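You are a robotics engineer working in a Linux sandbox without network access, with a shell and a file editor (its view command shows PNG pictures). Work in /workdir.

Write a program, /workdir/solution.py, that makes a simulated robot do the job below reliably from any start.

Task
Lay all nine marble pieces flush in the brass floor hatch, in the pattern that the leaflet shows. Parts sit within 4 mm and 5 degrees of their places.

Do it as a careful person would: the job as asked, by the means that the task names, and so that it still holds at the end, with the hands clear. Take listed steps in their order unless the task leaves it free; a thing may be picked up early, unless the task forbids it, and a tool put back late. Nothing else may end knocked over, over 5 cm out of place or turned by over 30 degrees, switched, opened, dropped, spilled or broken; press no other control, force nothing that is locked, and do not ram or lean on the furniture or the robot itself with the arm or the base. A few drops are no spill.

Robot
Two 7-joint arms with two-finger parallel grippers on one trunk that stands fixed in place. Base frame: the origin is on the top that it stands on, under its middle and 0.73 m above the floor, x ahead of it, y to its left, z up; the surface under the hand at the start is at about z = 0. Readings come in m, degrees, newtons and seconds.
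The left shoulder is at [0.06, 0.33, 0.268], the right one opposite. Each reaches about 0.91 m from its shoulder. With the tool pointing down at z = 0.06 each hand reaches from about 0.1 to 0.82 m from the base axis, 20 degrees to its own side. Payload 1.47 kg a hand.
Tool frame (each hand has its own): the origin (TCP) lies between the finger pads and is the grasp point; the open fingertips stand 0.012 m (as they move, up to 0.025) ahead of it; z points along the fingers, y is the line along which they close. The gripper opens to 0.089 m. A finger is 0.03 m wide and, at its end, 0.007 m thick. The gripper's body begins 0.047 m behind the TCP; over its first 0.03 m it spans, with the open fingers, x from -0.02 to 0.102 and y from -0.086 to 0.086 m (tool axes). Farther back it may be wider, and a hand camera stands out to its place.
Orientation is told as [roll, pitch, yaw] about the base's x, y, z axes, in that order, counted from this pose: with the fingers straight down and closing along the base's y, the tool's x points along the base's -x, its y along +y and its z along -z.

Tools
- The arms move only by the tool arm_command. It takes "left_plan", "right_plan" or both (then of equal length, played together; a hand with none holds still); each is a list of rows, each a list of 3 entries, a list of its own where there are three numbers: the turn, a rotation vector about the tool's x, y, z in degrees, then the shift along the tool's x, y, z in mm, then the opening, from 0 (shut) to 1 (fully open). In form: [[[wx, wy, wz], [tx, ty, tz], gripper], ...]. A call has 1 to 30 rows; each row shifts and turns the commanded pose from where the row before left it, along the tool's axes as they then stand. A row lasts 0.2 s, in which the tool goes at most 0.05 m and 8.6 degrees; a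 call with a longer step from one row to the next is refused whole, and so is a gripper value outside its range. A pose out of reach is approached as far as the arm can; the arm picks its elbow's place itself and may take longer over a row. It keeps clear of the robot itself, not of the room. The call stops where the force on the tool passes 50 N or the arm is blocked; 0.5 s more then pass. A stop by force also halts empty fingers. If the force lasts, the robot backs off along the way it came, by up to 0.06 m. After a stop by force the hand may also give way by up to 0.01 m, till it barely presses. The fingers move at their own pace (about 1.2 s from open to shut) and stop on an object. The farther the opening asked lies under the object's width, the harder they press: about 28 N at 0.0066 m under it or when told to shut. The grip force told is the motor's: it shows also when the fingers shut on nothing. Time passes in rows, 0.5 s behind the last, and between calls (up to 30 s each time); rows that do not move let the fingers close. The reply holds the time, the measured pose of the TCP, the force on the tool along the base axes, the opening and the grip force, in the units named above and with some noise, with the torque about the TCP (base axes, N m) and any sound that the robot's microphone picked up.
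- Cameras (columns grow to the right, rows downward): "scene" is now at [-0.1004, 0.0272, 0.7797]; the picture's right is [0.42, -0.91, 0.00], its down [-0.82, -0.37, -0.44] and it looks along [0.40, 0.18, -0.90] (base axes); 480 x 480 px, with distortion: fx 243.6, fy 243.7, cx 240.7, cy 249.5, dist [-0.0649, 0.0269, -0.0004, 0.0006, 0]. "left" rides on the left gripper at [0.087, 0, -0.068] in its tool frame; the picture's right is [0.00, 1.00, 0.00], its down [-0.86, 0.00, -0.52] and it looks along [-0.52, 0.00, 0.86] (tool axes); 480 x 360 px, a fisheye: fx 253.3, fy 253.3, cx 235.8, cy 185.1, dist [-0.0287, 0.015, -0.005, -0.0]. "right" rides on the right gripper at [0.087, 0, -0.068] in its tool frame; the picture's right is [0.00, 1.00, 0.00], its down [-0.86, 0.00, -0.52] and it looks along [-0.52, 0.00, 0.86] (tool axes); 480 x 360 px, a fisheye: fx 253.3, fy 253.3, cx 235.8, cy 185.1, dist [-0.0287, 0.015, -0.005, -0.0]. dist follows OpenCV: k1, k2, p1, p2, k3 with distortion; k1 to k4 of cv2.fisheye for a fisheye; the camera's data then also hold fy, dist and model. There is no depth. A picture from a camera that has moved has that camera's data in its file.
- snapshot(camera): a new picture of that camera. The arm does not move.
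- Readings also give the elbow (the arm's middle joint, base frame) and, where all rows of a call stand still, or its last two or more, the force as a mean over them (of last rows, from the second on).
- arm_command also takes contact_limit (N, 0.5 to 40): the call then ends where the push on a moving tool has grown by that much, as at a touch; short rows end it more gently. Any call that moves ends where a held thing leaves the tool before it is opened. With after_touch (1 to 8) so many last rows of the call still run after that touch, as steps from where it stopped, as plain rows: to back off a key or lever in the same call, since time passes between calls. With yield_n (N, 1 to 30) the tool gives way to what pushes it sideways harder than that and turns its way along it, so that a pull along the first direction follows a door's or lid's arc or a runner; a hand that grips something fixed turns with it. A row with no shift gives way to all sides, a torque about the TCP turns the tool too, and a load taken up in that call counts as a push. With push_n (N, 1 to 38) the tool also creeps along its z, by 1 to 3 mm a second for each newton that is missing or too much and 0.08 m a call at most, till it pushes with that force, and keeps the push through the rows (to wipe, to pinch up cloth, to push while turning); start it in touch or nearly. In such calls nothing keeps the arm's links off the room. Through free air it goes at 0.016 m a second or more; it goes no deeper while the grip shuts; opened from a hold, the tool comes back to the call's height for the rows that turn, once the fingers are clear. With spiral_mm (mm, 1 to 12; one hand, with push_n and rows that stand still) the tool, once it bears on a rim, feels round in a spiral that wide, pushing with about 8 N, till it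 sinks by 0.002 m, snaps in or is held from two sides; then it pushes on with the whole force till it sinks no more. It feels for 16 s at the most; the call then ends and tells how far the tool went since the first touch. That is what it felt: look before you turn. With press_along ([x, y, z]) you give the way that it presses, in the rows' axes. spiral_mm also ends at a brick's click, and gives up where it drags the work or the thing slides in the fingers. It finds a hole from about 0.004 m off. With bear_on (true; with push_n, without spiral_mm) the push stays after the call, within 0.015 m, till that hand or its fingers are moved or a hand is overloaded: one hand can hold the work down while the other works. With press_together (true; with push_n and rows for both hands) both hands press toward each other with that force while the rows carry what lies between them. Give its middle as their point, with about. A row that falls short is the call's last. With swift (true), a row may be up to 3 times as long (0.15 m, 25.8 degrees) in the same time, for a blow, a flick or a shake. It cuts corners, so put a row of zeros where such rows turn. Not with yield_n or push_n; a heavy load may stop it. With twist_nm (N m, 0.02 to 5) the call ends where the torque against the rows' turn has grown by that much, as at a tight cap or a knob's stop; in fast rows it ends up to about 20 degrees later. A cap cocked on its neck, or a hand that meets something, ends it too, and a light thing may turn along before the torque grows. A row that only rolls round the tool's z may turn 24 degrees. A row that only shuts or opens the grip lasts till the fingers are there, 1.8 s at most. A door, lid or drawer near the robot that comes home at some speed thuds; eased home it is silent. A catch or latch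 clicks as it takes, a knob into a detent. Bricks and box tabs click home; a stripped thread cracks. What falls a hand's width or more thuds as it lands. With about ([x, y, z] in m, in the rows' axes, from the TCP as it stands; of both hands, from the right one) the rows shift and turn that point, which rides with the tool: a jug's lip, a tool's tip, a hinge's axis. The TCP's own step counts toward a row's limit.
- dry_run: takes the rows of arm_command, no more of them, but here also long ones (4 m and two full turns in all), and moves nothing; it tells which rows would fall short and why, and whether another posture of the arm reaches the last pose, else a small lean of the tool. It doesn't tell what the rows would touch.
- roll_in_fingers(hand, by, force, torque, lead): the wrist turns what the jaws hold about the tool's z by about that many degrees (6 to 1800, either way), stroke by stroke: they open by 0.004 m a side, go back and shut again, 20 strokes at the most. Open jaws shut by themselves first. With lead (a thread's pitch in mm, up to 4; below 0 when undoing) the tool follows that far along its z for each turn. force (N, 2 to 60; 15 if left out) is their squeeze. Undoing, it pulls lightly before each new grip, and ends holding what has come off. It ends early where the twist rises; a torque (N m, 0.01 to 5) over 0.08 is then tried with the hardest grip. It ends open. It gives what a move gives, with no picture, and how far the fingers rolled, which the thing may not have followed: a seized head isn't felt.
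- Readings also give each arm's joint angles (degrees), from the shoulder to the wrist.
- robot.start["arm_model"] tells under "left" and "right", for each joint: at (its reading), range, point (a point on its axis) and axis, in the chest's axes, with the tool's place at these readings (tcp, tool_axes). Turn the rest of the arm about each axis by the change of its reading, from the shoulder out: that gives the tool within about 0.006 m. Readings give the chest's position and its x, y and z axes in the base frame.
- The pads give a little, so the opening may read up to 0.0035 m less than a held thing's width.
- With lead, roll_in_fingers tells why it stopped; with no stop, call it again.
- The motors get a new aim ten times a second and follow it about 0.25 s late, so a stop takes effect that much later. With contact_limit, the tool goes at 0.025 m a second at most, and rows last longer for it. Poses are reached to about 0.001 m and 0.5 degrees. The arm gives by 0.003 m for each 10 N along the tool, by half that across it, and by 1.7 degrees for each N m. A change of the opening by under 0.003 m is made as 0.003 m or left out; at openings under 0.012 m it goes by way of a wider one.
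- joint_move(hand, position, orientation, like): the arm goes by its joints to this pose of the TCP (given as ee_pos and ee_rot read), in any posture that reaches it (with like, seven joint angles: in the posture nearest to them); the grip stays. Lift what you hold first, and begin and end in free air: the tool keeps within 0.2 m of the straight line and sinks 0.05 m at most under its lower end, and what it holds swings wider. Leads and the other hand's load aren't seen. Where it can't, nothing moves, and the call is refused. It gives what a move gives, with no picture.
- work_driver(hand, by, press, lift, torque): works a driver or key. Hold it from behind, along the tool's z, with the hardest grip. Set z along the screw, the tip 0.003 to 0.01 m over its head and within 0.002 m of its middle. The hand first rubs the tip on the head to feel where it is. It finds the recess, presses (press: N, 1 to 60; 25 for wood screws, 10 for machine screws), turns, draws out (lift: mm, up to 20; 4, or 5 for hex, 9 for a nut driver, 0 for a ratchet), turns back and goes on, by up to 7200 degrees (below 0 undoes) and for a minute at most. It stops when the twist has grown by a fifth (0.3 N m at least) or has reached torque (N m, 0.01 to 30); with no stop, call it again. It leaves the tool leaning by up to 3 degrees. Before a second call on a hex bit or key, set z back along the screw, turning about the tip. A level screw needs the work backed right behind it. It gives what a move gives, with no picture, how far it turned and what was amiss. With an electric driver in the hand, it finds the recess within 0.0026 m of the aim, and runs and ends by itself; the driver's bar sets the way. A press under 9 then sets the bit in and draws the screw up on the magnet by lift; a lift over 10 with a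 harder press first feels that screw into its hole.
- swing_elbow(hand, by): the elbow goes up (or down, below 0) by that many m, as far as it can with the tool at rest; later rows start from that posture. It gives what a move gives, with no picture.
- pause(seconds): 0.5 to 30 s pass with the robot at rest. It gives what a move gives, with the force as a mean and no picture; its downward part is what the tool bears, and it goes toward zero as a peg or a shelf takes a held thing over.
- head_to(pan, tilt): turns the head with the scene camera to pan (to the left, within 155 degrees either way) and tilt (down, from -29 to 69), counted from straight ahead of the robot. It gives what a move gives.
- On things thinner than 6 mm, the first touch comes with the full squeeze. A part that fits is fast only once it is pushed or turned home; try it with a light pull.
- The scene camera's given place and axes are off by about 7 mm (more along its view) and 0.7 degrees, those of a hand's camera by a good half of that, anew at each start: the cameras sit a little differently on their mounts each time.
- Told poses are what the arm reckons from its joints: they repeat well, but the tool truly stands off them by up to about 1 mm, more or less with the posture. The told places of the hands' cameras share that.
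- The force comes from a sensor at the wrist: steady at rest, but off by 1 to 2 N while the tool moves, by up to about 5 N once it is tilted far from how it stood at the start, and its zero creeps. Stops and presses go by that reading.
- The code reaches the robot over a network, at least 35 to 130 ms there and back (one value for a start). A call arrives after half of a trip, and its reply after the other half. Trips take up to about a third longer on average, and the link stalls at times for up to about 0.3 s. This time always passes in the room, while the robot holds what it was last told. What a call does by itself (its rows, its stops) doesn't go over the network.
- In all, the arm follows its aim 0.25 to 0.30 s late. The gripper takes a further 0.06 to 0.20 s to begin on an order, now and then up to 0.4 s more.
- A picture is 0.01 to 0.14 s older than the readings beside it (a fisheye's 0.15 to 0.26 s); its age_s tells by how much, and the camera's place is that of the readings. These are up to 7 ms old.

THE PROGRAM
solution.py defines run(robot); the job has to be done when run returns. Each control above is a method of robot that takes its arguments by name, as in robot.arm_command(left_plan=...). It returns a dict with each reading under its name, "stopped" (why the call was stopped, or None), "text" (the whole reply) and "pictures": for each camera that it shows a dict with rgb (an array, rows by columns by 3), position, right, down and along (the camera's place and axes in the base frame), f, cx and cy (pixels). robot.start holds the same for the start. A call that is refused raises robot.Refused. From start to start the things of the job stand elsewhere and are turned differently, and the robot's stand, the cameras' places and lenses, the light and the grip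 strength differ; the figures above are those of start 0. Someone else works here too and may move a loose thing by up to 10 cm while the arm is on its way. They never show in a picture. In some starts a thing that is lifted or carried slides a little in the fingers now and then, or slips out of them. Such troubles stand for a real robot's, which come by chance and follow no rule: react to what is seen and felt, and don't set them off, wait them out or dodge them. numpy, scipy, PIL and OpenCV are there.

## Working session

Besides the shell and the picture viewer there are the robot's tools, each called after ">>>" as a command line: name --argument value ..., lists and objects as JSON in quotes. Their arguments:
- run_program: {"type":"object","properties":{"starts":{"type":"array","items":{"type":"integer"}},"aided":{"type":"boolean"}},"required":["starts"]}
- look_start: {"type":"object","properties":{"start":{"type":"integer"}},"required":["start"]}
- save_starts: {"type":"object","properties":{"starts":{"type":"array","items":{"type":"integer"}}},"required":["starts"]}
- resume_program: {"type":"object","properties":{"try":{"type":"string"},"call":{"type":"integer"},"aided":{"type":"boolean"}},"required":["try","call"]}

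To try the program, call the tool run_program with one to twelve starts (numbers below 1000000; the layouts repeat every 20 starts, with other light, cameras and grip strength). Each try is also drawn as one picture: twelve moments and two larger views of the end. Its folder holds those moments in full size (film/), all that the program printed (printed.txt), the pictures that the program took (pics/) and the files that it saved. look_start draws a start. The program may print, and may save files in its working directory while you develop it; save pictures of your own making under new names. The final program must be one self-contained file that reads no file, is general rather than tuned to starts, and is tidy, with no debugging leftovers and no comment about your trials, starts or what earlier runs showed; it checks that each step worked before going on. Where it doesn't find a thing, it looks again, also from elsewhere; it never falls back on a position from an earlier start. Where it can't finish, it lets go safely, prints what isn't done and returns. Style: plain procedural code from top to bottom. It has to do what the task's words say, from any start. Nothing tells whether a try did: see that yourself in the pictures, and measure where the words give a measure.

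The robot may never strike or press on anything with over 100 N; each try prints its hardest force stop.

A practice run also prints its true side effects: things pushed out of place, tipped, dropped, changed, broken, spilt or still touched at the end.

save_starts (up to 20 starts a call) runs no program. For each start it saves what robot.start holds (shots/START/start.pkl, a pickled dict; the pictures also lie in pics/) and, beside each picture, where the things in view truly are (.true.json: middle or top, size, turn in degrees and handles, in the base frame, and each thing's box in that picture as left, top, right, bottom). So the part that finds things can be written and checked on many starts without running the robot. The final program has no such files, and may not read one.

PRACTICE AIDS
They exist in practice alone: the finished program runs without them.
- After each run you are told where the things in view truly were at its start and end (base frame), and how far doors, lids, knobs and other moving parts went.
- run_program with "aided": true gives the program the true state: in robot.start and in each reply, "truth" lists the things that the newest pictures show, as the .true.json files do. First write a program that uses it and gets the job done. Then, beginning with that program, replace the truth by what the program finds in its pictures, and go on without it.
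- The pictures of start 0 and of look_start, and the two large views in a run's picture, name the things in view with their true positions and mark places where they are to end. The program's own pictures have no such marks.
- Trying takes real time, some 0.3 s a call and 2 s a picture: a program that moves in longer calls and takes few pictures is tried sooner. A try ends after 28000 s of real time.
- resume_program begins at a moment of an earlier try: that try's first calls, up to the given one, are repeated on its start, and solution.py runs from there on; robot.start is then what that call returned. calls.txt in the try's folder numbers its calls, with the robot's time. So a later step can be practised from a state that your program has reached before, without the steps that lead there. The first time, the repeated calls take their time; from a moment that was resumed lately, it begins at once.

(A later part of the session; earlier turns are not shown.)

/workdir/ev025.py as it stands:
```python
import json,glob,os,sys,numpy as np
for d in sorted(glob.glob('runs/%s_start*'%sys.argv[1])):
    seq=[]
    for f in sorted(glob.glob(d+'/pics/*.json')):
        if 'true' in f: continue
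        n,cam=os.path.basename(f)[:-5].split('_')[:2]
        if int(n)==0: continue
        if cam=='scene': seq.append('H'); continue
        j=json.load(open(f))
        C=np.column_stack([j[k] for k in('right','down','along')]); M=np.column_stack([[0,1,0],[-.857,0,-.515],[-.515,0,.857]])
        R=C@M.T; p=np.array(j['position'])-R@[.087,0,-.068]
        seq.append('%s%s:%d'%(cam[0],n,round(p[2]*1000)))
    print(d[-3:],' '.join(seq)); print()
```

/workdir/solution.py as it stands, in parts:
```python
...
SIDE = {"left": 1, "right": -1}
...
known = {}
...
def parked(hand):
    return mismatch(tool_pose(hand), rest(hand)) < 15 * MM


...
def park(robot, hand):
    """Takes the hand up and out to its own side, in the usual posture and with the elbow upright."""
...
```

>>> run_program --starts '[200,201,202,203,204,205,206,207,208,209,210,211]' --aided false

```text
start 200: the program ran to its end; ended at 583 s after 370 calls; force stops 0; side effects: none; picture: runs/034_start200/film.png
truly, at the start (base frame, m): floor hatch middle [0.324, 0.23, 0.011], turned -178.0 degrees; amber border strip middle [0.185, 0.489, 0.016], turned -101.0 degrees; white marble tile middle [0.172, 0.068, 0.016], turned -86.0 degrees; amber border strip middle [0.24, 0.479, 0.016], turned 79.0 degrees; black marble tile middle [0.343, -0.112, 0.015], turned 175.0 degrees; amber border strip middle [0.295, 0.469, 0.016], turned -101.0 degrees; white marble tile middle [0.357, 0.019, 0.016], turned -15.0 degrees; amber border strip middle [0.367, 0.461, 0.016], turned -88.0 degrees; black marble tile middle [0.148, -0.054, 0.014], turned 2.0 degrees; amber diamond middle [0.243, -0.012, 0.016], turned 94.0 degrees; yellow napkin middle [0.237, 0.842, 0.023],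 its own corners [[0.224, 0.852, 0.007], [0.273, 0.777, 0.005], [0.242, 0.806, 0.046], [0.25, 0.894, 0.005]], 15% lying open; white linen tub middle [0.25, 0.845, 0.015], turned -90.0 degrees; blue parts board middle [0.255, -0.005, 0.004], turned -90.0 degrees; leaflet middle [0.553, 0.169, 0.133], turned -92.0 degrees; blue parts board middle [0.268, 0.474, 0.004], turned -101.0 degrees
truly, at the end (base frame, m): floor hatch middle [0.324, 0.23, 0.011], turned -178.0 degrees; amber border strip middle [0.321, 0.293, 0.014], turned -178.0 degrees; white marble tile middle [0.297, 0.255, 0.014], turned 93.0 degrees; amber border strip middle [0.261, 0.227, 0.014], turned -88.0 degrees; black marble tile middle [0.299, 0.203, 0.014], turned -178.0 degrees; amber border strip middle [0.387, 0.233, 0.014], turned 92.0 degrees; white marble tile middle [0.351, 0.205, 0.014], turned -88.0 degrees; amber border strip middle [0.327, 0.167, 0.014], turned 2.0 degrees; black marble tile middle [0.348, 0.256, 0.014], turned 2.0 degrees; amber diamond middle [0.324, 0.23, 0.014], turned 138.0 degrees; blue parts board middle [0.268, 0.474, 0.004], turned -101.0 degrees; yellow napkin middle [0.237, 0.842, 0.023], its own corners [[0.224, 0.852, 0.007], [0.273, 0.777, 0.005], [0.242, 0.806, 0.046], [0.25, 0.894, 0.005]], 15% lying open; white linen tub middle [0.25, 0.845, 0.015], turned -90.0 degrees
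All nine pieces are laid.

start 201: the program ran to its end; ended at 643 s after 411 calls; force stops 0; side effects: none; picture: runs/034_start201/film.png
truly, at the start (base frame, m): floor hatch middle [0.302, 0.162, 0.011], turned 176.0 degrees; amber border strip middle [0.23, 0.367, 0.016], turned -90.0 degrees; white marble tile middle [0.222, 0.013, 0.016], turned 115.0 degrees; amber border strip middle [0.286, 0.367, 0.016], turned 90.0 degrees; black marble tile middle [0.34, -0.109, 0.016], turned 135.0 degrees; amber border strip middle [0.342, 0.366, 0.016], turned -90.0 degrees; white marble tile middle [0.389, -0.013, 0.016], turned -71.0 degrees; amber border strip middle [0.398, 0.366, 0.016], turned -90.0 degrees; black marble tile middle [0.191, -0.139, 0.013], turned -99.0 degrees; amber diamond middle [0.282, -0.019, 0.016], turned 169.0 degrees; blue parts board middle [0.31, -0.044, 0.004], turned -91.0 degrees; leaflet middle [0.568, 0.114, 0.133], turned -87.0 degrees; blue parts board middle [0.314, 0.366, 0.004], turned -90.0 degrees
truly, at the end (base frame, m): floor hatch middle [0.302, 0.162, 0.011], turned 176.0 degrees; amber border strip middle [0.297, 0.099, 0.014], turned -4.0 degrees; white marble tile middle [0.277, 0.189, 0.014], turned 86.0 degrees; amber border strip middle [0.239, 0.165, 0.014], turned -94.0 degrees; black marble tile middle [0.274, 0.137, 0.014], turned 176.0 degrees; amber border strip middle [0.365, 0.157, 0.014], turned 86.0 degrees; white marble tile middle [0.326, 0.134, 0.014], turned -94.0 degrees; amber border strip middle [0.306, 0.224, 0.014], turned 176.0 degrees; black marble tile middle [0.329, 0.185, 0.014], turned -3.0 degrees; amber diamond middle [0.303, 0.161, 0.014],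 turned -49.0 degrees; yellow napkin middle [0.287, 0.792, 0.023], its own corners [[0.274, 0.802, 0.007], [0.323, 0.727, 0.005], [0.292, 0.756, 0.046], [0.3, 0.844, 0.005]], 15% lying open; white linen tub middle [0.3, 0.795, 0.015], turned -90.0 degrees; blue parts board middle [0.315, 0.366, 0.004], turned -90.0 degrees
All nine pieces are laid.

start 202: the program ran to its end; ended at 625 s after 378 calls; force stops 0; side effects: none; picture: runs/034_start202/film.png
truly, at the start (base frame, m): floor hatch middle [0.333, 0.165, 0.011], turned -99.0 degrees; amber border strip middle [0.231, 0.38, 0.016], turned -90.0 degrees; white marble tile middle [0.271, 0.025, 0.016], turned 104.0 degrees; amber border strip middle [0.286, 0.411, 0.016], turned 91.0 degrees; black marble tile middle [0.283, -0.135, 0.016], turned 161.0 degrees; amber border strip middle [0.343, 0.38, 0.016], turned -90.0 degrees; white marble tile middle [0.381, -0.012, 0.016], turned 150.0 degrees; amber border strip middle [0.399, 0.38, 0.016], turned -90.0 degrees; black marble tile middle [0.125, -0.147, 0.008], turned -74.0 degrees; amber diamond middle [0.305, -0.055, 0.016], turned -90.0 degrees; leaflet middle [0.573, 0.221, 0.133], turned -84.0 degrees; blue parts board middle [0.315, 0.38, 0.004], turned -90.0 degrees; blue parts board middle [0.305, -0.055, 0.004], turned -90.0 degrees
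truly, at the end (base frame, m): floor hatch middle [0.333, 0.165, 0.011], turned -99.0 degrees; amber border strip middle [0.343, 0.227, 0.014], turned 171.0 degrees; white marble tile middle [0.312, 0.195, 0.014], turned 81.0 degrees; amber border strip middle [0.271, 0.175, 0.014], turned -99.0 degrees; black marble tile middle [0.303, 0.143, 0.014], turned 171.0 degrees; amber border strip middle [0.396, 0.155, 0.014], turned 81.0 degrees; white marble tile middle [0.355, 0.136, 0.014], turned -99.0 degrees; amber border strip middle [0.325, 0.103, 0.014], turned -9.0 degrees; black marble tile middle [0.362, 0.187, 0.014], turned -9.0 degrees; amber diamond middle [0.335, 0.165, 0.014], turned 36.0 degrees; yellow napkin middle [0.287, 0.792, 0.023], its own corners [[0.274, 0.802, 0.007], [0.323, 0.727, 0.005], [0.292, 0.756, 0.046], [0.3, 0.844, 0.005]], 15% lying open; blue parts board middle [0.315, 0.38, 0.004], turned -90.0 degrees; white linen tub middle [0.3, 0.795, 0.015], turned -90.0 degrees
All nine pieces are laid.

start 203: the program ran to its end; ended at 621 s after 392 calls; force stops 0; side effects: none; picture: runs/034_start203/film.png
truly, at the start (base frame, m): floor hatch middle [0.339, 0.179, 0.011], turned -86.0 degrees; amber border strip middle [0.224, 0.418, 0.016], turned -76.0 degrees; white marble tile middle [0.283, 0.041, 0.016], turned -142.0 degrees; amber border strip middle [0.287, 0.38, 0.016], turned 90.0 degrees; black marble tile middle [0.346, -0.155, 0.016], turned 17.0 degrees; amber border strip middle [0.343, 0.38, 0.016], turned -90.0 degrees; white marble tile middle [0.414, -0.005, 0.014], turned 93.0 degrees; amber border strip middle [0.399, 0.38, 0.016], turned -90.0 degrees; black marble tile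 middle [0.134, -0.136, 0.008], turned 49.0 degrees; amber diamond middle [0.305, -0.055, 0.016], turned -90.0 degrees; leaflet middle [0.579, 0.173, 0.133], turned -85.0 degrees; blue parts board middle [0.315, 0.38, 0.004], turned -90.0 degrees; blue parts board middle [0.305, -0.055, 0.004], turned -90.0 degrees
truly, at the end (base frame, m): floor hatch middle [0.339, 0.179, 0.011], turned -86.0 degrees; amber border strip middle [0.344, 0.116, 0.014], turned 4.0 degrees; white marble tile middle [0.367, 0.155, 0.014], turned -86.0 degrees; amber border strip middle [0.276, 0.174, 0.014], turned -86.0 degrees; black marble tile middle [0.315, 0.151, 0.014], turned -176.0 degrees; amber border strip middle [0.402, 0.184, 0.014], turned 94.0 degrees; white marble tile middle [0.311, 0.203, 0.014], turned 94.0 degrees; amber border strip middle [0.335, 0.242, 0.014], turned -176.0 degrees; black marble tile middle [0.363, 0.207, 0.014], turned 5.0 degrees; amber diamond middle [0.34, 0.18, 0.014], turned 140.0 degrees; yellow napkin middle [0.287, 0.792, 0.023], its own corners [[0.274, 0.802, 0.007], [0.323, 0.727, 0.005], [0.292, 0.756, 0.046], [0.3, 0.844, 0.005]], 15% lying open; blue parts board middle [0.315, 0.38, 0.004], turned -90.0 degrees; white linen tub middle [0.3, 0.795, 0.015], turned -90.0 degrees
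All nine pieces are laid.

start 204: the program ran to its end; ended at 567 s after 361 calls; force stops 0; side effects: none; picture: runs/034_start204/film.png
truly, at the start (base frame, m): floor hatch middle [0.3, 0.215, 0.011], turned -90.0 degrees; amber border strip middle [0.22, 0.458, 0.016], turned -96.0 degrees; white marble tile middle [0.238, 0.022, 0.016], turned 26.0 degrees; amber border strip middle [0.276, 0.452, 0.016], turned 84.0 degrees; black marble tile middle [0.348, -0.095, 0.016], turned -179.0 degrees; amber border strip middle [0.404, 0.519, 0.016], turned 20.0 degrees; white marble tile middle [0.377, -0.008, 0.016], turned -36.0 degrees; amber border strip middle [0.428, 0.378, 0.008], turned 76.0 degrees; black marble tile middle [0.222, -0.116, 0.013], turned 150.0 degrees; amber diamond middle [0.311, -0.008, 0.016], turned -96.0 degrees; leaflet middle [0.603, 0.173, 0.133], turned -93.0 degrees; blue parts board middle [0.311, -0.008, 0.004], turned -96.0 degrees; blue parts board middle [0.303, 0.449, 0.004], turned -96.0 degrees
truly, at the end (base frame, m): floor hatch middle [0.3, 0.215, 0.011], turned -90.0 degrees; amber border strip middle [0.363, 0.214, 0.014], turned 90.0 degrees; white marble tile middle [0.274, 0.241, 0.014], turned 90.0 degrees; amber border strip middle [0.237, 0.214, 0.014], turned -90.0 degrees; black marble tile middle [0.274, 0.189, 0.014], turned -180.0 degrees; amber border strip middle [0.3, 0.152, 0.014], turned 0.0 degrees; white marble tile middle [0.326, 0.189, 0.014], turned -90.0 degrees; amber border strip middle [0.299, 0.278, 0.014], turned -180.0 degrees; black marble tile middle [0.325, 0.241, 0.014], turned -1.0 degrees; amber diamond middle [0.299, 0.213, 0.014], turned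 -135.0 degrees; blue parts board middle [0.304, 0.449, 0.004], turned -96.0 degrees; yellow napkin middle [0.287, 0.842, 0.023], its own corners [[0.274, 0.852, 0.007], [0.323, 0.777, 0.005], [0.292, 0.806, 0.046], [0.3, 0.894, 0.005]], 15% lying open; white linen tub middle [0.3, 0.845, 0.015], turned -90.0 degrees
All nine pieces are laid.

start 205: the program ran to its end; ended at 641 s after 407 calls; force stops 0; side effects: none; picture: runs/034_start205/film.png
truly, at the start (base frame, m): floor hatch middle [0.31, 0.108, 0.011], turned -96.0 degrees; amber border strip middle [0.243, 0.346, 0.016], turned -77.0 degrees; white marble tile middle [0.225, -0.054, 0.016], turned -36.0 degrees; amber border strip middle [0.296, 0.38, 0.016], turned -75.0 degrees; black marble tile middle [0.393, -0.195, 0.016], turned 41.0 degrees; amber border strip middle [0.352, 0.372, 0.016], turned -77.0 degrees; white marble tile middle [0.338, -0.031, 0.016], turned -62.0 degrees; amber border strip middle [0.432, 0.414, 0.015], turned -91.0 degrees; black marble tile middle [0.193, -0.191, 0.014], turned 123.0 degrees; amber diamond middle [0.305, -0.105, 0.016], turned -90.0 degrees; leaflet middle [0.588, 0.083, 0.133], turned -95.0 degrees; blue parts board middle [0.325, 0.366, 0.004], turned -77.0 degrees; blue parts board middle [0.305, -0.105, 0.004], turned -90.0 degrees
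truly, at the end (base frame, m): floor hatch middle [0.31, 0.108, 0.011], turned -96.0 degrees; amber border strip middle [0.304, 0.045, 0.014], turned -6.0 degrees; white marble tile middle [0.287, 0.136, 0.014], turned 85.0 degrees; amber border strip middle [0.247, 0.113, 0.014], turned -96.0 degrees; black marble tile middle [0.281, 0.084, 0.014], turned 174.0 degrees; amber border strip middle [0.373, 0.101, 0.014], turned 84.0 degrees; white marble tile middle [0.333, 0.079, 0.014], turned -95.0 degrees; amber border strip middle [0.316, 0.171, 0.014], turned 174.0 degrees; black marble tile middle [0.338, 0.131, 0.014], turned -6.0 degrees; amber diamond middle [0.311, 0.109, 0.014], turned 40.0 degrees; yellow napkin middle [0.287, 0.742, 0.023], its own corners [[0.274, 0.752, 0.007], [0.323, 0.677, 0.005], [0.292, 0.706, 0.046], [0.3, 0.794, 0.005]], 15% lying open; white linen tub middle [0.3, 0.745, 0.015], turned -90.0 degrees; blue parts board middle [0.325, 0.366, 0.004], turned -77.0 degrees
All nine pieces are laid.

start 206: the program ran to its end; ended at 694 s after 449 calls; force stops 0; side effects: none; picture: runs/034_start206/film.png
truly, at the start (base frame, m): floor hatch middle [0.358, 0.168, 0.011], turned -90.0 degrees; amber border strip middle [0.23, 0.423, 0.016], turned -92.0 degrees; white marble tile middle [0.24, 0.016, 0.016], turned 5.0 degrees; amber border strip middle [0.285, 0.421, 0.016], turned 88.0 degrees; black marble tile middle [0.415, -0.1, 0.015], turned 71.0 degrees; amber border strip middle [0.341, 0.418, 0.016], turned -92.0 degrees; white marble tile middle [0.376, -0.011, 0.016], turned 14.0 degrees; amber border strip middle [0.411, 0.38, 0.016], turned -118.0 degrees; black marble tile middle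 [0.221, -0.155, 0.015], turned 128.0 degrees; amber diamond middle [0.305, -0.038, 0.016], turned -85.0 degrees; leaflet middle [0.597, 0.128, 0.133], turned -89.0 degrees; blue parts board middle [0.305, -0.038, 0.004], turned -85.0 degrees; blue parts board middle [0.313, 0.42, 0.004], turned -92.0 degrees
truly, at the end (base frame, m): floor hatch middle [0.358, 0.168, 0.011], turned -90.0 degrees; amber border strip middle [0.357, 0.104, 0.014], turned 0.0 degrees; white marble tile middle [0.331, 0.193, 0.014], turned 90.0 degrees; amber border strip middle [0.294, 0.167, 0.014], turned -90.0 degrees; black marble tile middle [0.332, 0.141, 0.014], turned -180.0 degrees; amber border strip middle [0.421, 0.168, 0.014], turned 90.0 degrees; white marble tile middle [0.384, 0.142, 0.014], turned -90.0 degrees; amber border strip middle [0.357, 0.231, 0.014], turned -180.0 degrees; black marble tile middle [0.383, 0.194, 0.014], turned 0.0 degrees; amber diamond middle [0.359, 0.168, 0.014], turned 45.0 degrees; blue parts board middle [0.313, 0.42, 0.004], turned -92.0 degrees; yellow napkin middle [0.287, 0.792, 0.023], its own corners [[0.274, 0.802, 0.007], [0.323, 0.727, 0.005], [0.292, 0.756, 0.046], [0.3, 0.844, 0.005]], 15% lying open; white linen tub middle [0.3, 0.795, 0.015], turned -90.0 degrees
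All nine pieces are laid.

start 207: the program ran to its end; ended at 648 s after 400 calls; force stops 0; side effects: none; picture: runs/034_start207/film.png
truly, at the start (base frame, m): floor hatch middle [0.3, 0.165, 0.011], turned -90.0 degrees; amber border strip middle [0.23, 0.366, 0.016], turned -90.0 degrees; white marble tile middle [0.27, 0.031, 0.016], turned 177.0 degrees; amber border strip middle [0.286, 0.367, 0.016], turned 90.0 degrees; black marble tile middle [0.393, -0.11, 0.016], turned 141.0 degrees; amber border strip middle [0.335, 0.468, 0.015], turned 88.0 degrees; white marble tile middle [0.367, 0.027, 0.016], turned 134.0 degrees; amber border strip middle [0.398, 0.367, 0.016], turned -90.0 degrees; black marble tile middle [0.189, -0.114, 0.013], turned -178.0 degrees; amber diamond middle [0.306, -0.053, 0.016], turned -91.0 degrees; blue parts board middle [0.306, -0.053, 0.004], turned -91.0 degrees; leaflet middle [0.569, 0.115, 0.133], turned -86.0 degrees; blue parts board middle [0.314, 0.367, 0.004], turned -90.0 degrees
truly, at the end (base frame, m): floor hatch middle [0.3, 0.165, 0.011], turned -90.0 degrees; amber border strip middle [0.3, 0.102, 0.014], turned 0.0 degrees; white marble tile middle [0.274, 0.191, 0.014], turned 90.0 degrees; amber border strip middle [0.237, 0.166, 0.014], turned -90.0 degrees; black marble tile middle [0.275, 0.139, 0.014], turned 180.0 degrees; amber border strip middle [0.363, 0.165, 0.014], turned 90.0 degrees; white marble tile middle [0.326, 0.139, 0.014], turned -90.0 degrees; amber border strip middle [0.3, 0.228, 0.014], turned 180.0 degrees; black marble tile middle [0.326, 0.191, 0.014], turned 1.0 degrees; amber diamond middle [0.3, 0.165, 0.014], turned -45.0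 degrees; yellow napkin middle [0.287, 0.792, 0.023], its own corners [[0.274, 0.802, 0.007], [0.323, 0.727, 0.005], [0.292, 0.756, 0.046], [0.3, 0.844, 0.005]], 15% lying open; white linen tub middle [0.3, 0.795, 0.015], turned -90.0 degrees; blue parts board middle [0.314, 0.367, 0.004], turned -90.0 degrees
All nine pieces are laid.

start 208: the program ran to its end; ended at 602 s after 397 calls; force stops 0; side effects: none; picture: runs/034_start208/film.png
truly, at the start (base frame, m): floor hatch middle [0.269, 0.119, 0.011], turned 176.0 degrees; amber border strip middle [0.181, 0.33, 0.016], turned -90.0 degrees; white marble tile middle [0.209, -0.023, 0.016], turned 125.0 degrees; amber border strip middle [0.237, 0.33, 0.016], turned 90.0 degrees; black marble tile middle [0.348, -0.146, 0.016], turned -142.0 degrees; amber border strip middle [0.293, 0.33, 0.016], turned -90.0 degrees; white marble tile middle [0.361, -0.019, 0.015], turned -113.0 degrees; amber border strip middle [0.349, 0.33, 0.016], turned -90.0 degrees; black marble tile middle [0.166, -0.152, 0.016], turned -63.0 degrees; amber diamond middle [0.255, -0.105, 0.016], turned -90.0 degrees; leaflet middle [0.522, 0.165, 0.133], turned -90.0 degrees; blue parts board middle [0.255, -0.105, 0.004], turned -90.0 degrees; blue parts board middle [0.265, 0.33, 0.004], turned -90.0 degrees
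truly, at the end (base frame, m): floor hatch middle [0.269, 0.119, 0.011], turned 176.0 degrees; amber border strip middle [0.265, 0.056, 0.014], turned -4.0 degrees; white marble tile middle [0.245, 0.147, 0.014], turned 86.0 degrees; amber border strip middle [0.274, 0.182, 0.014], turned 176.0 degrees; black marble tile middle [0.241, 0.095, 0.014], turned 176.0 degrees; amber border strip middle [0.207, 0.124, 0.014], turned -94.0 degrees; white marble tile middle [0.294, 0.091, 0.014], turned -94.0 degrees; amber border strip middle [0.332, 0.114, 0.014], turned 86.0 degrees; black marble tile middle [0.297, 0.143, 0.014], turned -4.0 degrees; amber diamond middle [0.27, 0.119, 0.014], turned 130.0 degrees; yellow napkin middle [0.237, 0.742, 0.023], its own corners [[0.224, 0.752, 0.007], [0.273, 0.677, 0.005], [0.242, 0.706, 0.046], [0.25, 0.794, 0.005]], 15% lying open; white linen tub middle [0.25, 0.745, 0.015], turned -90.0 degrees; blue parts board middle [0.265, 0.33, 0.004], turned -90.0 degrees
All nine pieces are laid.

start 209: the program ran to its end; ended at 642 s after 382 calls; force stops 0; side effects: none; picture: runs/034_start209/film.png
truly, at the start (base frame, m): floor hatch middle [0.316, 0.126, 0.011], turned -86.0 degrees; amber border strip middle [0.214, 0.336, 0.016], turned 93.0 degrees; white marble tile middle [0.211, -0.054, 0.016], turned -19.0 degrees; amber border strip middle [0.287, 0.33, 0.016], turned 90.0 degrees; black marble tile middle [0.384, -0.149, 0.016], turned 29.0 degrees; amber border strip middle [0.343, 0.33, 0.016], turned -90.0 degrees; white marble tile middle [0.357, -0.025, 0.016], turned 17.0 degrees; amber border strip middle [0.399, 0.33, 0.016], turned -90.0 degrees; black marble tile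 middle [0.157, -0.168, 0.008], turned 170.0 degrees; amber diamond middle [0.289, -0.047, 0.016], turned -73.0 degrees; leaflet middle [0.552, 0.052, 0.133], turned -91.0 degrees; blue parts board middle [0.305, -0.105, 0.004], turned -90.0 degrees; blue parts board middle [0.315, 0.33, 0.004], turned -90.0 degrees
truly, at the end (base frame, m): floor hatch middle [0.316, 0.126, 0.011], turned -86.0 degrees; amber border strip middle [0.321, 0.063, 0.014], turned 4.0 degrees; white marble tile middle [0.289, 0.15, 0.014], turned 94.0 degrees; amber border strip middle [0.253, 0.122, 0.014], turned -86.0 degrees; black marble tile middle [0.292, 0.098, 0.014], turned -176.0 degrees; amber border strip middle [0.379, 0.131, 0.014], turned 94.0 degrees; white marble tile middle [0.345, 0.102, 0.014], turned -86.0 degrees; amber border strip middle [0.312, 0.189, 0.014], turned -176.0 degrees; black marble tile middle [0.34, 0.154, 0.014], turned 4.0 degrees; amber diamond middle [0.317, 0.127, 0.014], turned 50.0 degrees; yellow napkin middle [0.287, 0.742, 0.023], its own corners [[0.274, 0.752, 0.007], [0.323, 0.677, 0.005], [0.292, 0.706, 0.046], [0.3, 0.794, 0.005]], 15% lying open; white linen tub middle [0.3, 0.745, 0.015], turned -90.0 degrees; blue parts board middle [0.315, 0.33, 0.004], turned -90.0 degrees
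All nine pieces are laid.

start 210: the program ran to its end; ended at 844 s after 744 calls; force stops 0; side effects: none; picture: runs/034_start210/film.png
truly, at the start (base frame, m): floor hatch middle [0.359, 0.173, 0.011], turned 90.0 degrees; amber border strip middle [0.222, 0.428, 0.016], turned 69.0 degrees; white marble tile middle [0.291, 0.028, 0.016], turned -150.0 degrees; amber border strip middle [0.281, 0.393, 0.016], turned 87.0 degrees; black marble tile middle [0.405, -0.114, 0.016], turned 105.0 degrees; amber border strip middle [0.361, 0.386, 0.016], turned -97.0 degrees; white marble tile middle [0.394, 0.002, 0.016], turned 71.0 degrees; amber border strip middle [0.417, 0.473, 0.016], turned 88.0 degrees; black marble tile middle [0.108, -0.171, 0.008], turned 126.0 degrees; amber diamond middle [0.305, -0.055, 0.016], turned -90.0 degrees; blue parts board middle [0.305, -0.055, 0.004], turned -90.0 degrees; leaflet middle [0.578, 0.232, 0.133], turned -86.0 degrees; blue parts board middle [0.309, 0.391, 0.004], turned -93.0 degrees
truly, at the end (base frame, m): floor hatch middle [0.359, 0.173, 0.011], turned 90.0 degrees; amber border strip middle [0.359, 0.11, 0.014], turned 0.0 degrees; white marble tile middle [0.386, 0.148, 0.014], turned -90.0 degrees; amber border strip middle [0.296, 0.173, 0.014], turned -90.0 degrees; black marble tile middle [0.333, 0.147, 0.014], turned -180.0 degrees; amber border strip middle [0.422, 0.174, 0.014], turned 90.0 degrees; white marble tile middle [0.333, 0.199, 0.014], turned 90.0 degrees; amber border strip middle [0.359, 0.237, 0.014], turned -180.0 degrees; black marble tile middle [0.108, -0.171, 0.008], turned 126.0 degrees; amber diamond middle [0.305, -0.055, 0.016],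 turned -90.0 degrees; leaflet middle [0.578, 0.232, 0.133], turned -86.0 degrees; blue parts board middle [0.309, 0.391, 0.004], turned -93.0 degrees; blue parts board middle [0.305, -0.055, 0.004], turned -90.0 degrees
Not done: these pieces are not laid: black, diamond

start 211: the program ran to its end; ended at 614 s after 388 calls; force stops 0; side effects: none; picture: runs/034_start211/film.png
truly, at the start (base frame, m): floor hatch middle [0.311, 0.159, 0.011], turned 80.0 degrees; amber border strip middle [0.208, 0.345, 0.016], turned -101.0 degrees; white marble tile middle [0.283, 0.007, 0.016], turned 122.0 degrees; amber border strip middle [0.287, 0.38, 0.016], turned 90.0 degrees; black marble tile middle [0.401, -0.154, 0.016], turned -1.0 degrees; amber border strip middle [0.343, 0.38, 0.016], turned -90.0 degrees; white marble tile middle [0.368, -0.025, 0.016], turned -85.0 degrees; amber border strip middle [0.399, 0.38, 0.016], turned -90.0 degrees; black marble tile middle [0.187, -0.151, 0.012], turned -177.0 degrees; amber diamond middle [0.212, 0.005, 0.016], turned 80.0 degrees; leaflet middle [0.59, 0.226, 0.133], turned -86.0 degrees; blue parts board middle [0.304, -0.056, 0.004], turned -89.0 degrees; blue parts board middle [0.315, 0.38, 0.004], turned -90.0 degrees
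truly, at the end (base frame, m): floor hatch middle [0.311, 0.159, 0.011], turned 79.0 degrees; amber border strip middle [0.299, 0.097, 0.014], turned -11.0 degrees; white marble tile middle [0.291, 0.19, 0.014], turned 80.0 degrees; amber border strip middle [0.249, 0.171, 0.014], turned -101.0 degrees; black marble tile middle [0.281, 0.138, 0.014], turned 169.0 degrees; amber border strip middle [0.373, 0.148, 0.014], turned 79.0 degrees; white marble tile middle [0.332, 0.129, 0.014], turned -101.0 degrees; amber border strip middle [0.323, 0.221, 0.014], turned 169.0 degrees; black marble tile middle [0.341, 0.18, 0.014], turned -10.0 degrees; amber diamond middle [0.312, 0.159, 0.014], turned 125.0 degrees; yellow napkin middle [0.287, 0.792, 0.023], its own corners [[0.274, 0.802, 0.007], [0.323, 0.727, 0.005], [0.292, 0.756, 0.046], [0.3, 0.844, 0.005]], 15% lying open; blue parts board middle [0.315, 0.38, 0.004], turned -90.0 degrees; white linen tub middle [0.3, 0.795, 0.015], turned -90.0 degrees
All nine pieces are laid.
```

```bash
cd /workdir && cmp solution.py clean_v34.py; cat runs/034_start210/printed.txt; python3 ev025.py 034 | grep '^210' | cut -c1-2500; cat cs.py; cat off.py; sed -n '1,3p' runs/034_start210/calls.txt | cut -c1-300
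```

```text
Not done: these pieces are not laid: black, diamond
210 H r018:199 r021:100 r025:91 r028:149 r032:260 r035:260 r039:260 l051:200 l054:100 l058:91 l061:150 l065:259 l068:260 l072:260 l076:153 l079:110 l081:81 l089:74 l091:58 l112:154 l114:104 l117:80 l124:74 l127:62 l147:155 l150:109 l152:80 l162:75 l164:57 l184:152 l187:110 l189:81 l196:74 l198:60 l217:148 l220:112 l222:78 l228:71 l231:53 l262:140 l264:100 l267:70 l273:72 l275:54 r307:148 r309:107 r311:78 r319:169 r323:170 r326:145 r329:142 r332:158 r336:152 l345:152 l347:114 l349:83 l353:170 l356:170 l359:140 l362:152 l367:124 l370:97 l372:72 l385:154 l387:104 l389:70 l398:71 l401:55 l441:141 l443:101 l445:69 l455:72 l457:55 r494:148 r496:108 r498:77 r504:72 r506:56
import sys,glob,cv2,numpy as np
def sheet(rows,out,run='025',w=300):
    h=w*3//4; n=max(len(r[1]) for r in rows); img=np.zeros((h*len(rows),w*n,3),np.uint8)
    for i,(s,calls) in enumerate(rows):
        for j,c in enumerate(calls):
            f=[f for f in glob.glob('runs/%s_start%d/pics/%03d_*.png'%(run,s,c))][0]
            im=cv2.resize(cv2.imread(f),(w,h),interpolation=cv2.INTER_AREA)
            im=(255*(im/255.)**0.75).astype(np.uint8)
            cv2.putText(im,'%d #%d'%(s,c),(4,16),0,0.55,(0,255,0),2); img[i*h:(i+1)*h,j*w:(j+1)*w]=im
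    cv2.imwrite(out,img)
if __name__=='__main__':
    sheet([(100,[330,335,355,359,367]),(102,[272,277,285,290,300]),(102,[403,408,422,426,432]),(105,[382,386,401,405,414]),(106,[111,116,121,126,134])],'v/a.png')
    sheet([(107,[270,297,300,398,402]),(107,[405,408,411,416,423]),(108,[183,188,209,213,222]),(108,[389,393,407,410,421]),(109,[179,183,199,203,214]),(111,[180,184,201,205,214]),(111,[357,359,361,366,370])],'v/b.png',w=280)
from dev import *
import os
NOM=np.eye(4); NOM[:3,:3]=Rotation.from_matrix(np.column_stack([[0,1,0],[-.857,0,-.515],[-.515,0,.857]])).as_matrix(); NOM[:3,3]=.087,0,-.068
def pic(d,n):
    f=glob.glob('/workdir/runs/%s/pics/%03d_*.png'%(d,n))[0]
    j=json.load(open(f[:-4]+'.json')); j['rgb']=np.array(Image.open(f).convert('RGB')); j['hand']=f[:-4].split('_')[-1]; return j
def hview(d,n,mount=np.eye(4),width=0.089,brass=1.13):
    j=pic(d,n); cam=make_view(j)['pose']
    return dict(make_view(j,mount,cam@inverse(NOM),width),brass=brass,n=n)
1 3.0 s arm_command
2 5.8 s arm_command
3 7.3 s swing_elbow
```

View /workdir/runs/034_start210/film.png

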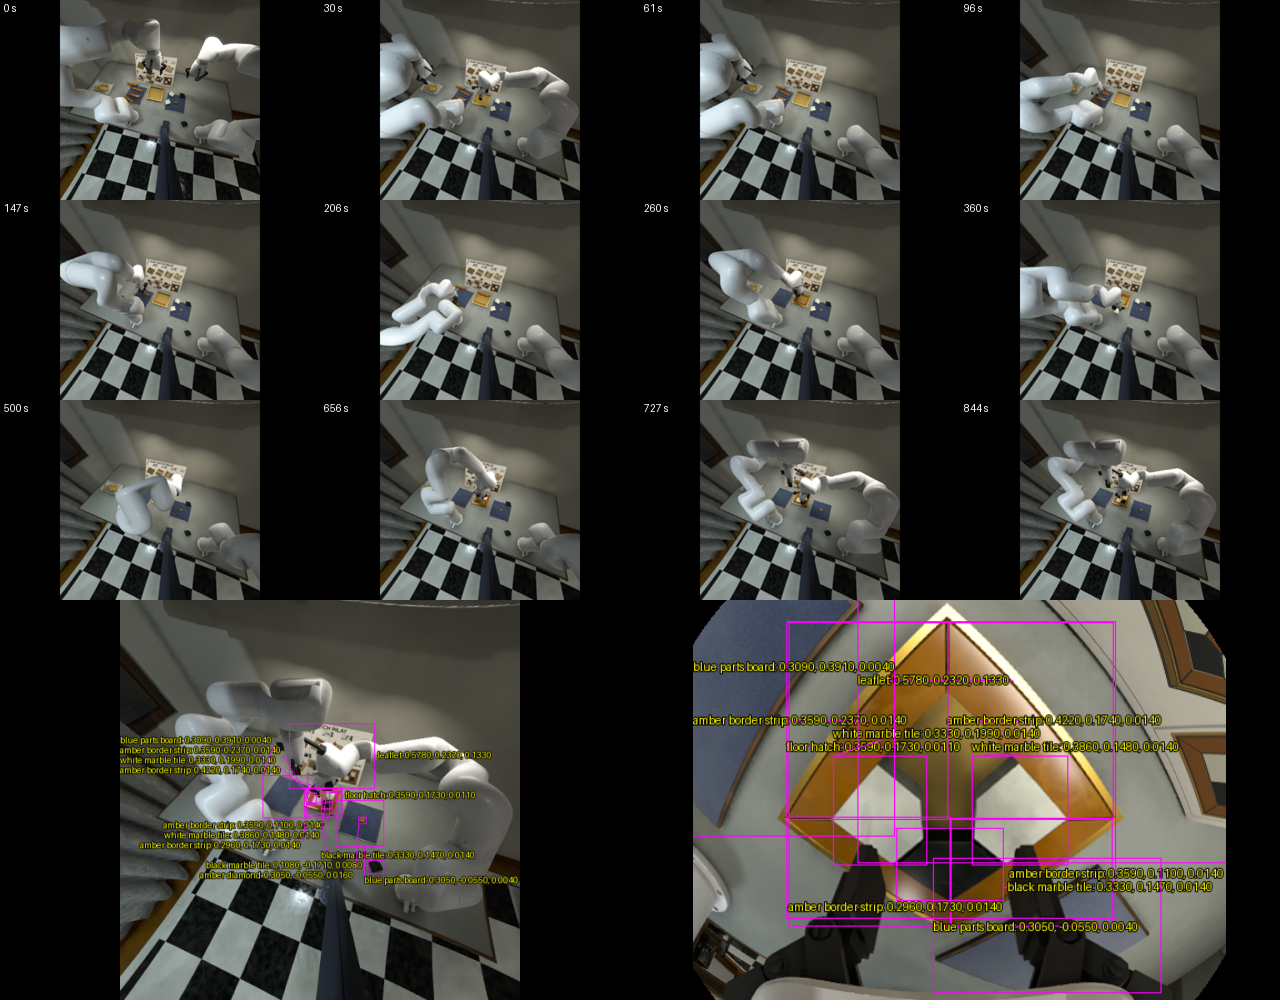

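```bash
cd /workdir && ls runs/034_start210 runs/034_start210/film; sed -n '470,545p' runs/034_start210/calls.txt | awk '{printf "%s:%s:%s ",$1,$2,substr($4,1,5)}'; echo; tail -30 runs/034_start210/calls.txt | awk '{printf "%s:%s:%s ",$1,$2,substr($4,1,5)}'; echo; cat watch.py hooks.py; cat q p
```

```text
runs/034_start210:
calls.txt
film
film.png
pics
printed.txt
solution.py

runs/034_start210/film:
00_0s.png
01_30s.png
02_61s.png
03_96s.png
04_147s.png
05_206s.png
06_260s.png
07_360s.png
08_500s.png
09_656s.png
10_727s.png
11_844s.png
470:739.9:arm_c 471:742.3:arm_c 472:743.5:arm_c 473:744.5:arm_c 474:745.3:arm_c 475:745.4:dry_r 476:745.4:dry_r 477:745.5:dry_r 478:745.6:dry_r 479:745.7:dry_r 480:745.8:dry_r 481:747.1:arm_c 482:748.0:arm_c 483:748.9:arm_c 484:749.7:arm_c 485:749.8:dry_r 486:749.9:dry_r 487:750.0:dry_r 488:750.1:dry_r 489:750.2:dry_r 490:750.2:dry_r 491:751.1:arm_c 492:751.9:arm_c 493:752.8:arm_c 494:753.6:arm_c 495:753.8:dry_r 496:753.8:dry_r 497:753.9:dry_r 498:754.0:dry_r 499:754.1:dry_r 500:754.2:dry_r 501:755.0:arm_c 502:755.8:arm_c 503:756.8:arm_c 504:757.6:arm_c 505:757.7:dry_r 506:757.8:dry_r 507:757.9:dry_r 508:758.0:dry_r 509:758.0:dry_r 510:758.1:dry_r 511:759.0:arm_c 512:759.8:arm_c 513:760.7:arm_c 514:761.5:arm_c 515:761.6:dry_r 516:761.7:dry_r 517:761.8:dry_r 518:761.9:dry_r 519:762.0:dry_r 520:762.1:dry_r 521:762.9:arm_c 522:763.7:arm_c 523:764.7:arm_c 524:765.5:arm_c 525:765.6:dry_r 526:765.7:dry_r 527:765.8:dry_r 528:765.9:dry_r 529:766.0:dry_r 530:766.1:dry_r 531:766.9:arm_c 532:767.7:arm_c 533:768.7:arm_c 534:769.5:arm_c 535:769.6:dry_r 536:769.7:dry_r 537:769.8:dry_r 538:769.9:dry_r 539:770.0:dry_r 540:770.0:dry_r 541:770.9:arm_c 542:771.7:arm_c 543:772.7:arm_c 544:773.5:arm_c 545:773.6:dry_r 
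715:832.8:dry_r 716:833.6:arm_c 717:834.4:arm_c 718:835.4:arm_c 719:835.5:dry_r 720:835.6:dry_r 721:835.7:dry_r 722:835.7:dry_r 723:835.8:dry_r 724:835.9:dry_r 725:836.7:arm_c 726:837.5:arm_c 727:838.5:arm_c 728:839.3:arm_c 729:839.4:dry_r 730:839.5:dry_r 731:839.6:dry_r 732:839.7:dry_r 733:839.8:dry_r 734:839.8:dry_r 735:839.9:dry_r 736:840.0:dry_r 737:840.1:dry_r 738:840.2:dry_r 739:840.3:dry_r 740:840.4:dry_r 741:841.2:arm_c 742:842.0:arm_c 743:842.8:arm_c 744:843.6:arm_c 

_H=lambda:_d(inverse(in_hatch(np.eye(4)))@tool_pose(known['busy']))
_WATCH=[('spot_hatch',lambda:_d([known['hatch'],known['leaflet']])),('calibrate',lambda:_d([known['mount'],known['hatch'],known['leaflet']])),('note_pieces',lambda:_d(known['loose'])),
 ('sight_piece',lambda:_d(_PF[0])),('pick',None),('sight_held',None),('follow_hatch',lambda:_d(known['hatch'])),('best_plan',None),('lay',lambda:_d(known['laid'])),('set_aside',lambda:_d(known['loose'][-1:])),
 ('seat',None),('press_home',None),('snug',None),('search',None),('inspect',lambda:_d(known['laid'])),
 ('creep',lambda:_H()+' w%.4f'%reading(known['busy'],'gripper_width')+str(reading(known['busy'],'wrist_force'))),('drag_clear',None),('unwind',lambda:str([reading(h,'joint angles') for h in SIDE])+str([reading(h,'ee_pos') for h in SIDE])),('topple',None),('upside_down',None),('turn_over',None),('touch',None),('best_drag',None),('raise_elbow',lambda:str(reading(known['busy'],'joint angles'))),('advance',lambda:'='*20)]
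_PF=[None]; _fp=fit_piece
def fit_piece(*a,**k):
    _PF[0]=_fp(*a,**k); return _PF[0]
_wr=wrench
def wrench(h):
    w=_wr(h); print('      w',_H(),np.round(w,2).tolist()); return w


# ---- development recorder
import pickle as _pk, time as _tm, traceback as _tb, sys as _sys
_LOG=[]; _N=[0]; _TRUTH=[None]
_KIND={'amber border strip':'strip','white marble tile':'white','black marble tile':'black','amber diamond':'diamond','floor hatch':'hatch','leaflet':'leaflet'}
def _d(T):
    if isinstance(T,np.ndarray) and T.shape==(4,4):
        if T[2,2]<0: T=T@DOWN
        e=Rotation.from_matrix(T[:3,:3]).as_euler('xyz',degrees=True)
        return '[%.1f %.1f %.1f|y%.1f r%.1f p%.1f]'%(*(T[:3,3]*1000),e[2],e[0],e[1])
    if isinstance(T,dict): return 'view%s'%T.get('n','') if 'image' in T else '{'+', '.join('%s:%s'%(k,_d(v)) for k,v in T.items())+'}'
    if isinstance(T,(list,tuple)): return '('+', '.join(_d(x) for x in T)+')'
    if isinstance(T,(float,np.floating)): return '%.4g'%T
    if isinstance(T,np.ndarray): return str(np.round(T,4).tolist()) if T.size<4 else 'arr'
    if hasattr(T,'Refused'): return ''
    return str(T)
class _Rob:
    def __init__(s,r): s.r=r; s.start=r.start; s.Refused=r.Refused
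    def __getattr__(s,name):
        def f(**kw):
            out=getattr(s.r,name)(**kw); _N[0]+=1
            if name=='snapshot':
                h=kw['camera']
                _LOG.append(dict(n=_N[0],hand=h,tag=_sys._getframe(2).f_code.co_name,pic=out['pictures'][h],truth=out.get('truth'),r={k:v for k,v in known['reading'].items() if k not in('pictures','text','truth')},
                    known=_pk.loads(_pk.dumps({k:v for k,v in known.items() if k!='reading'}))))
                if out.get('truth'):
                    now={}
                    for t in out['truth']:
                        if t['name'] in _KIND: now[(_KIND[t['name']],tuple(t['centre']),t['yaw'],t['tilt'])]=1
                    if _TRUTH[0] is None: _TRUTH[0]={}
                    new=[k for k in now if k not in _TRUTH[0]]; _TRUTH[0].update(now)
                    if new: print('   #%d TRUTH'%_N[0],new)
            elif name=='dry_run':
                if 'fall short' in out['text']: print('   #%d dry'%_N[0],out['text'][:200])
            elif name in('arm_command','joint_move'):
                h=kw.get('hand') or ('left' if 'left_plan' in kw else 'right')
                if out['stopped'] or 'sound' in out['text'] or 'heard' in out['text'] or 'fall short' in out['text'] or 'fell short' in out['text']:
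                    print('   #%d'%_N[0],name,h,out[h+'_ee_pos'],'w',out[h+'_gripper_width'],'F',out[h+'_wrist_force'],(out['stopped'] or '')[:110],[l for l in out['text'].split('\n') if 'sound' in l or 'heard' in l or 'short' in l])
            return out
        return f
def _watch(name,after=None):
    g=globals()[name]
    def f(*a,**k):
        r=g(*a,**k)
        print('#%d'%_N[0],name,_d([x for x in a if not isinstance(x,_Rob)]),'->',_d(r),after() if after else '')
        return r
    globals()[name]=f
_make=make_view
def make_view(*a,**k):
    return dict(_make(*a,**k),n=_N[0])
for _n,_a in _WATCH: 
    if _n in globals(): _watch(_n,_a)
_run=run
def run(robot):
    t=_tm.time()
    try: _run(_Rob(robot))
    except Exception: print(_tb.format_exc())
    print('END calls',_N[0],'real',round(_tm.time()-t),'laid',known['laid'])
    for l in _LOG: l['pic']=dict(l['pic'],rgb=cv2.imencode('.png',l['pic']['rgb'])[1])
    _pk.dump(_LOG,open('log.pkl','wb'))
    print(' '*3000)
#!/bin/bash
# q RUN START fromcall tocall
W=${W:-230} /workdir/p $1 $2 | awk -v a=$3 -v b=$4 '{ if (match($0,/#[0-9]+/)) { n=substr($0,RSTART+1,RLENGTH-1)+0 } if (n>=a && n<=b) print }'
#!/bin/bash
# p RUN START [from] [to]
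grep -v '^ *$' /workdir/runs/$1_start$2/printed.txt | sed -e 's/stopped in row [0-9]* (\(left\|right\) hand): //' -e 's/the force on the tool changed by as much as was asked.*/TOUCH/' -e 's/ r-\?0.0 p-\?0.0//g' | cut -c1-${W:-190} | sed -n "${3:-1},${4:-\$}p"
```

```bash
cd /workdir && sed -n '365,470p' runs/034_start210/calls.txt | awk '{printf "%s:%s:%s ",$1,$2,substr($4,1,5)}'; echo; ls runs/034_start210/pics | tail -12; cat probe_base.py | head -30; ls old | head -30
```

```text
365:605.9:dry_r 366:607.8:arm_c 367:608.7:swing 368:608.7:dry_r 369:610.6:arm_c 370:612.6:arm_c 371:614.8:arm_c 372:615.8:arm_c 373:615.9:dry_r 374:617.1:arm_c 375:619.1:arm_c 376:621.5:arm_c 377:622.6:arm_c 378:622.6:dry_r 379:622.7:dry_r 380:622.8:dry_r 381:622.9:dry_r 382:623.0:dry_r 383:623.1:dry_r 384:623.1:dry_r 385:624.4:arm_c 386:626.4:arm_c 387:628.6:arm_c 388:629.6:arm_c 389:629.8:dry_r 390:631.9:arm_c 391:632.8:swing 392:632.9:dry_r 393:637.1:arm_c 394:637.1:snaps 395:639.7:arm_c 396:639.8:snaps 397:641.6:arm_c 398:641.7:snaps 399:647.9:arm_c 400:649.1:arm_c 401:650.4:arm_c 402:650.4:dry_r 403:652.4:arm_c 404:654.0:swing 405:654.1:dry_r 406:655.9:arm_c 407:656.0:snaps 408:658.5:arm_c 409:658.6:snaps 410:660.1:arm_c 411:661.7:arm_c 412:663.1:arm_c 413:664.5:arm_c 414:665.5:arm_c 415:666.5:arm_c 416:667.3:arm_c 417:669.1:arm_c 418:671.0:arm_c 419:673.3:arm_c 420:674.1:arm_c 421:674.2:dry_r 422:675.4:arm_c 423:677.5:arm_c 424:679.9:arm_c 425:680.9:arm_c 426:681.0:dry_r 427:682.2:arm_c 428:684.2:arm_c 429:686.6:arm_c 430:687.6:arm_c 431:688.0:dry_r 432:688.1:dry_r 433:688.2:dry_r 434:688.3:dry_r 435:688.4:dry_r 436:688.5:dry_r 437:690.5:arm_c 438:693.3:arm_c 439:694.4:arm_c 440:695.2:arm_c 441:697.5:arm_c 442:699.0:swing 443:699.1:dry_r 444:701.1:arm_c 445:701.2:snaps 446:703.8:arm_c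 447:703.9:snaps 448:705.8:arm_c 449:705.9:snaps 450:712.4:arm_c 451:713.8:arm_c 452:714.8:arm_c 453:714.9:dry_r 454:718.2:arm_c 455:718.3:snaps 456:720.8:arm_c 457:720.9:snaps 458:722.4:arm_c 459:724.2:arm_c 460:725.6:arm_c 461:727.0:arm_c 462:728.0:arm_c 463:729.0:arm_c 464:730.6:arm_c 465:732.5:arm_c 466:734.7:arm_c 467:735.6:arm_c 468:735.7:dry_r 469:737.9:arm_c 470:739.9:arm_c 
457_left.json
457_left.png
494_right.json
494_right.png
496_right.json
496_right.png
498_right.json
498_right.png
504_right.json
504_right.png
506_right.json
506_right.png
import numpy as np, time, pickle
from scipy.spatial.transform import Rotation as Ro
R0=np.diag([-1.,1,-1])
def rot(rpy): return Ro.from_euler('xyz',rpy,degrees=True).as_matrix()@R0
def pose(r,h): return np.array(r[h+'_ee_pos']), rot(r[h+'_ee_rot'])
def rows(p,R,p1,R1,g,step=0.045,turn=8.0):
    w=Ro.from_matrix(R.T@R1).as_rotvec()
    n=max(1,int(np.ceil(max(np.linalg.norm(p1-p)/step,np.degrees(np.linalg.norm(w))/turn)-1e-6)))
    out=[];Rk=R
    for i in range(n):
        out.append([np.degrees(w/n).tolist(),(Rk.T@(p1-p)/n*1000).tolist(),g]); Rk=Rk@Ro.from_rotvec(w/n).as_matrix()
    return out
S={}; LOG=[]
def init(robot):
    S['r']=robot.start
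    for h in ['left','right']: S[h]=pose(robot.start,h)
def show(tag,h):
    r=S['r']; p,R=pose(r,h)
    print(tag,h[0],np.round(S[h][0],4),'err',np.round((p-S[h][0])*1000,1),np.round(np.degrees(Ro.from_matrix(R@S[h][1].T).as_rotvec()),1),'w',r[h+'_gripper_width'],'F',r[h+'_wrist_force'],r[h+'_grip_force'],(r['stopped'] or '')[:20],np.round(r[h+'_joint angles']).astype(int).tolist())
def go(robot,h,p1,rpy,g,step=0.045,still=1,tag='go',quiet=False,**kw):
    p,R=S[h]; p1=np.array(p1,float); R1=rot(rpy) if np.ndim(rpy)==1 else rpy
    r=robot.arm_command(**{h+'_plan':rows(p,R,p1,R1,g,step)+[[[0,0,0],[0,0,0],g]]*still},**kw); S['r']=r
    S[h]=(p1,R1)
    if not quiet: show(tag,h)
    if r['stopped']: S[h]=pose(r,h)
    return r
def jm(robot,h,p,yaw):
    sh=np.array([0.06,0.33 if h=='left' else -0.33]); az=np.degrees(np.arctan2(*(np.array(p[:2])-sh)[::-1]))
    sg=-1 if h=='left' else 1
    like=[sg*az,-20,0,135,0,65,(sg*(az-yaw))%360-180]
a_geom.py
b_fit.py
c_find.py
d_move.py
e_survey.py
f_handle.py
g_job.py
```

```bash
cd /workdir && python3 - <<'E'
from PIL import Image
W=Image.new('RGB',(1440,480))
for i,f in enumerate(['08_500s','09_656s','10_727s']): W.paste(Image.open(f'runs/034_start210/film/{f}.png').convert('RGB').resize((480,480)),(i*480,0))
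W.save('v/a.png')
E
```

```text
(no output)
```

View /workdir/v/a.png

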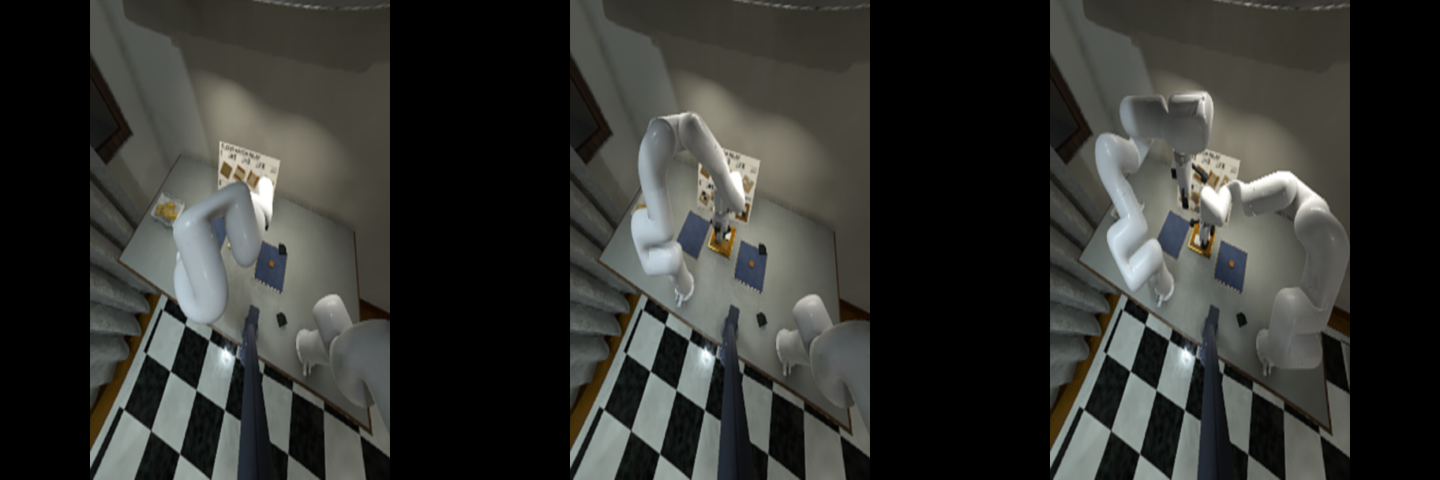

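```bash
cd /workdir && cat > probe210.py <<'E'

def _show(tag, r):
    print(tag, 'L', r['left_ee_pos'], r['left_ee_rot'], r['left_joint angles'], r['left_elbow'])
    print('    R', r['right_ee_pos'], r['right_ee_rot'], r['right_joint angles'])
    print('    ', r.get('stopped'), [l[:400] for l in r['text'].split('\n') if 'short' in l or 'stop' in l or 'limit' in l])
class _R:
    def __init__(s, r): s.r = r; s.start = r.start; s.Refused = r.Refused
    def __getattr__(s, n):
        def f(**k):
            o = getattr(s.r, n)(**k)
            if n == 'dry_run': print('dry', o['text'][:600])
            elif n != 'snapshot': _show(n, o)
            return o
        return f
def run(robot):
    robot = _R(robot)
    known.update(reading=robot.start, busy="left", opening={hand: 0.0 for hand in SIDE})
    _show('start', robot.start)
    park(robot, 'left')
    print('parked', parked('left'))
    raise RuntimeError('probe')
E
cat src/[a-z]_*.py probe210.py > solution.py
```

```text
(no output)
```

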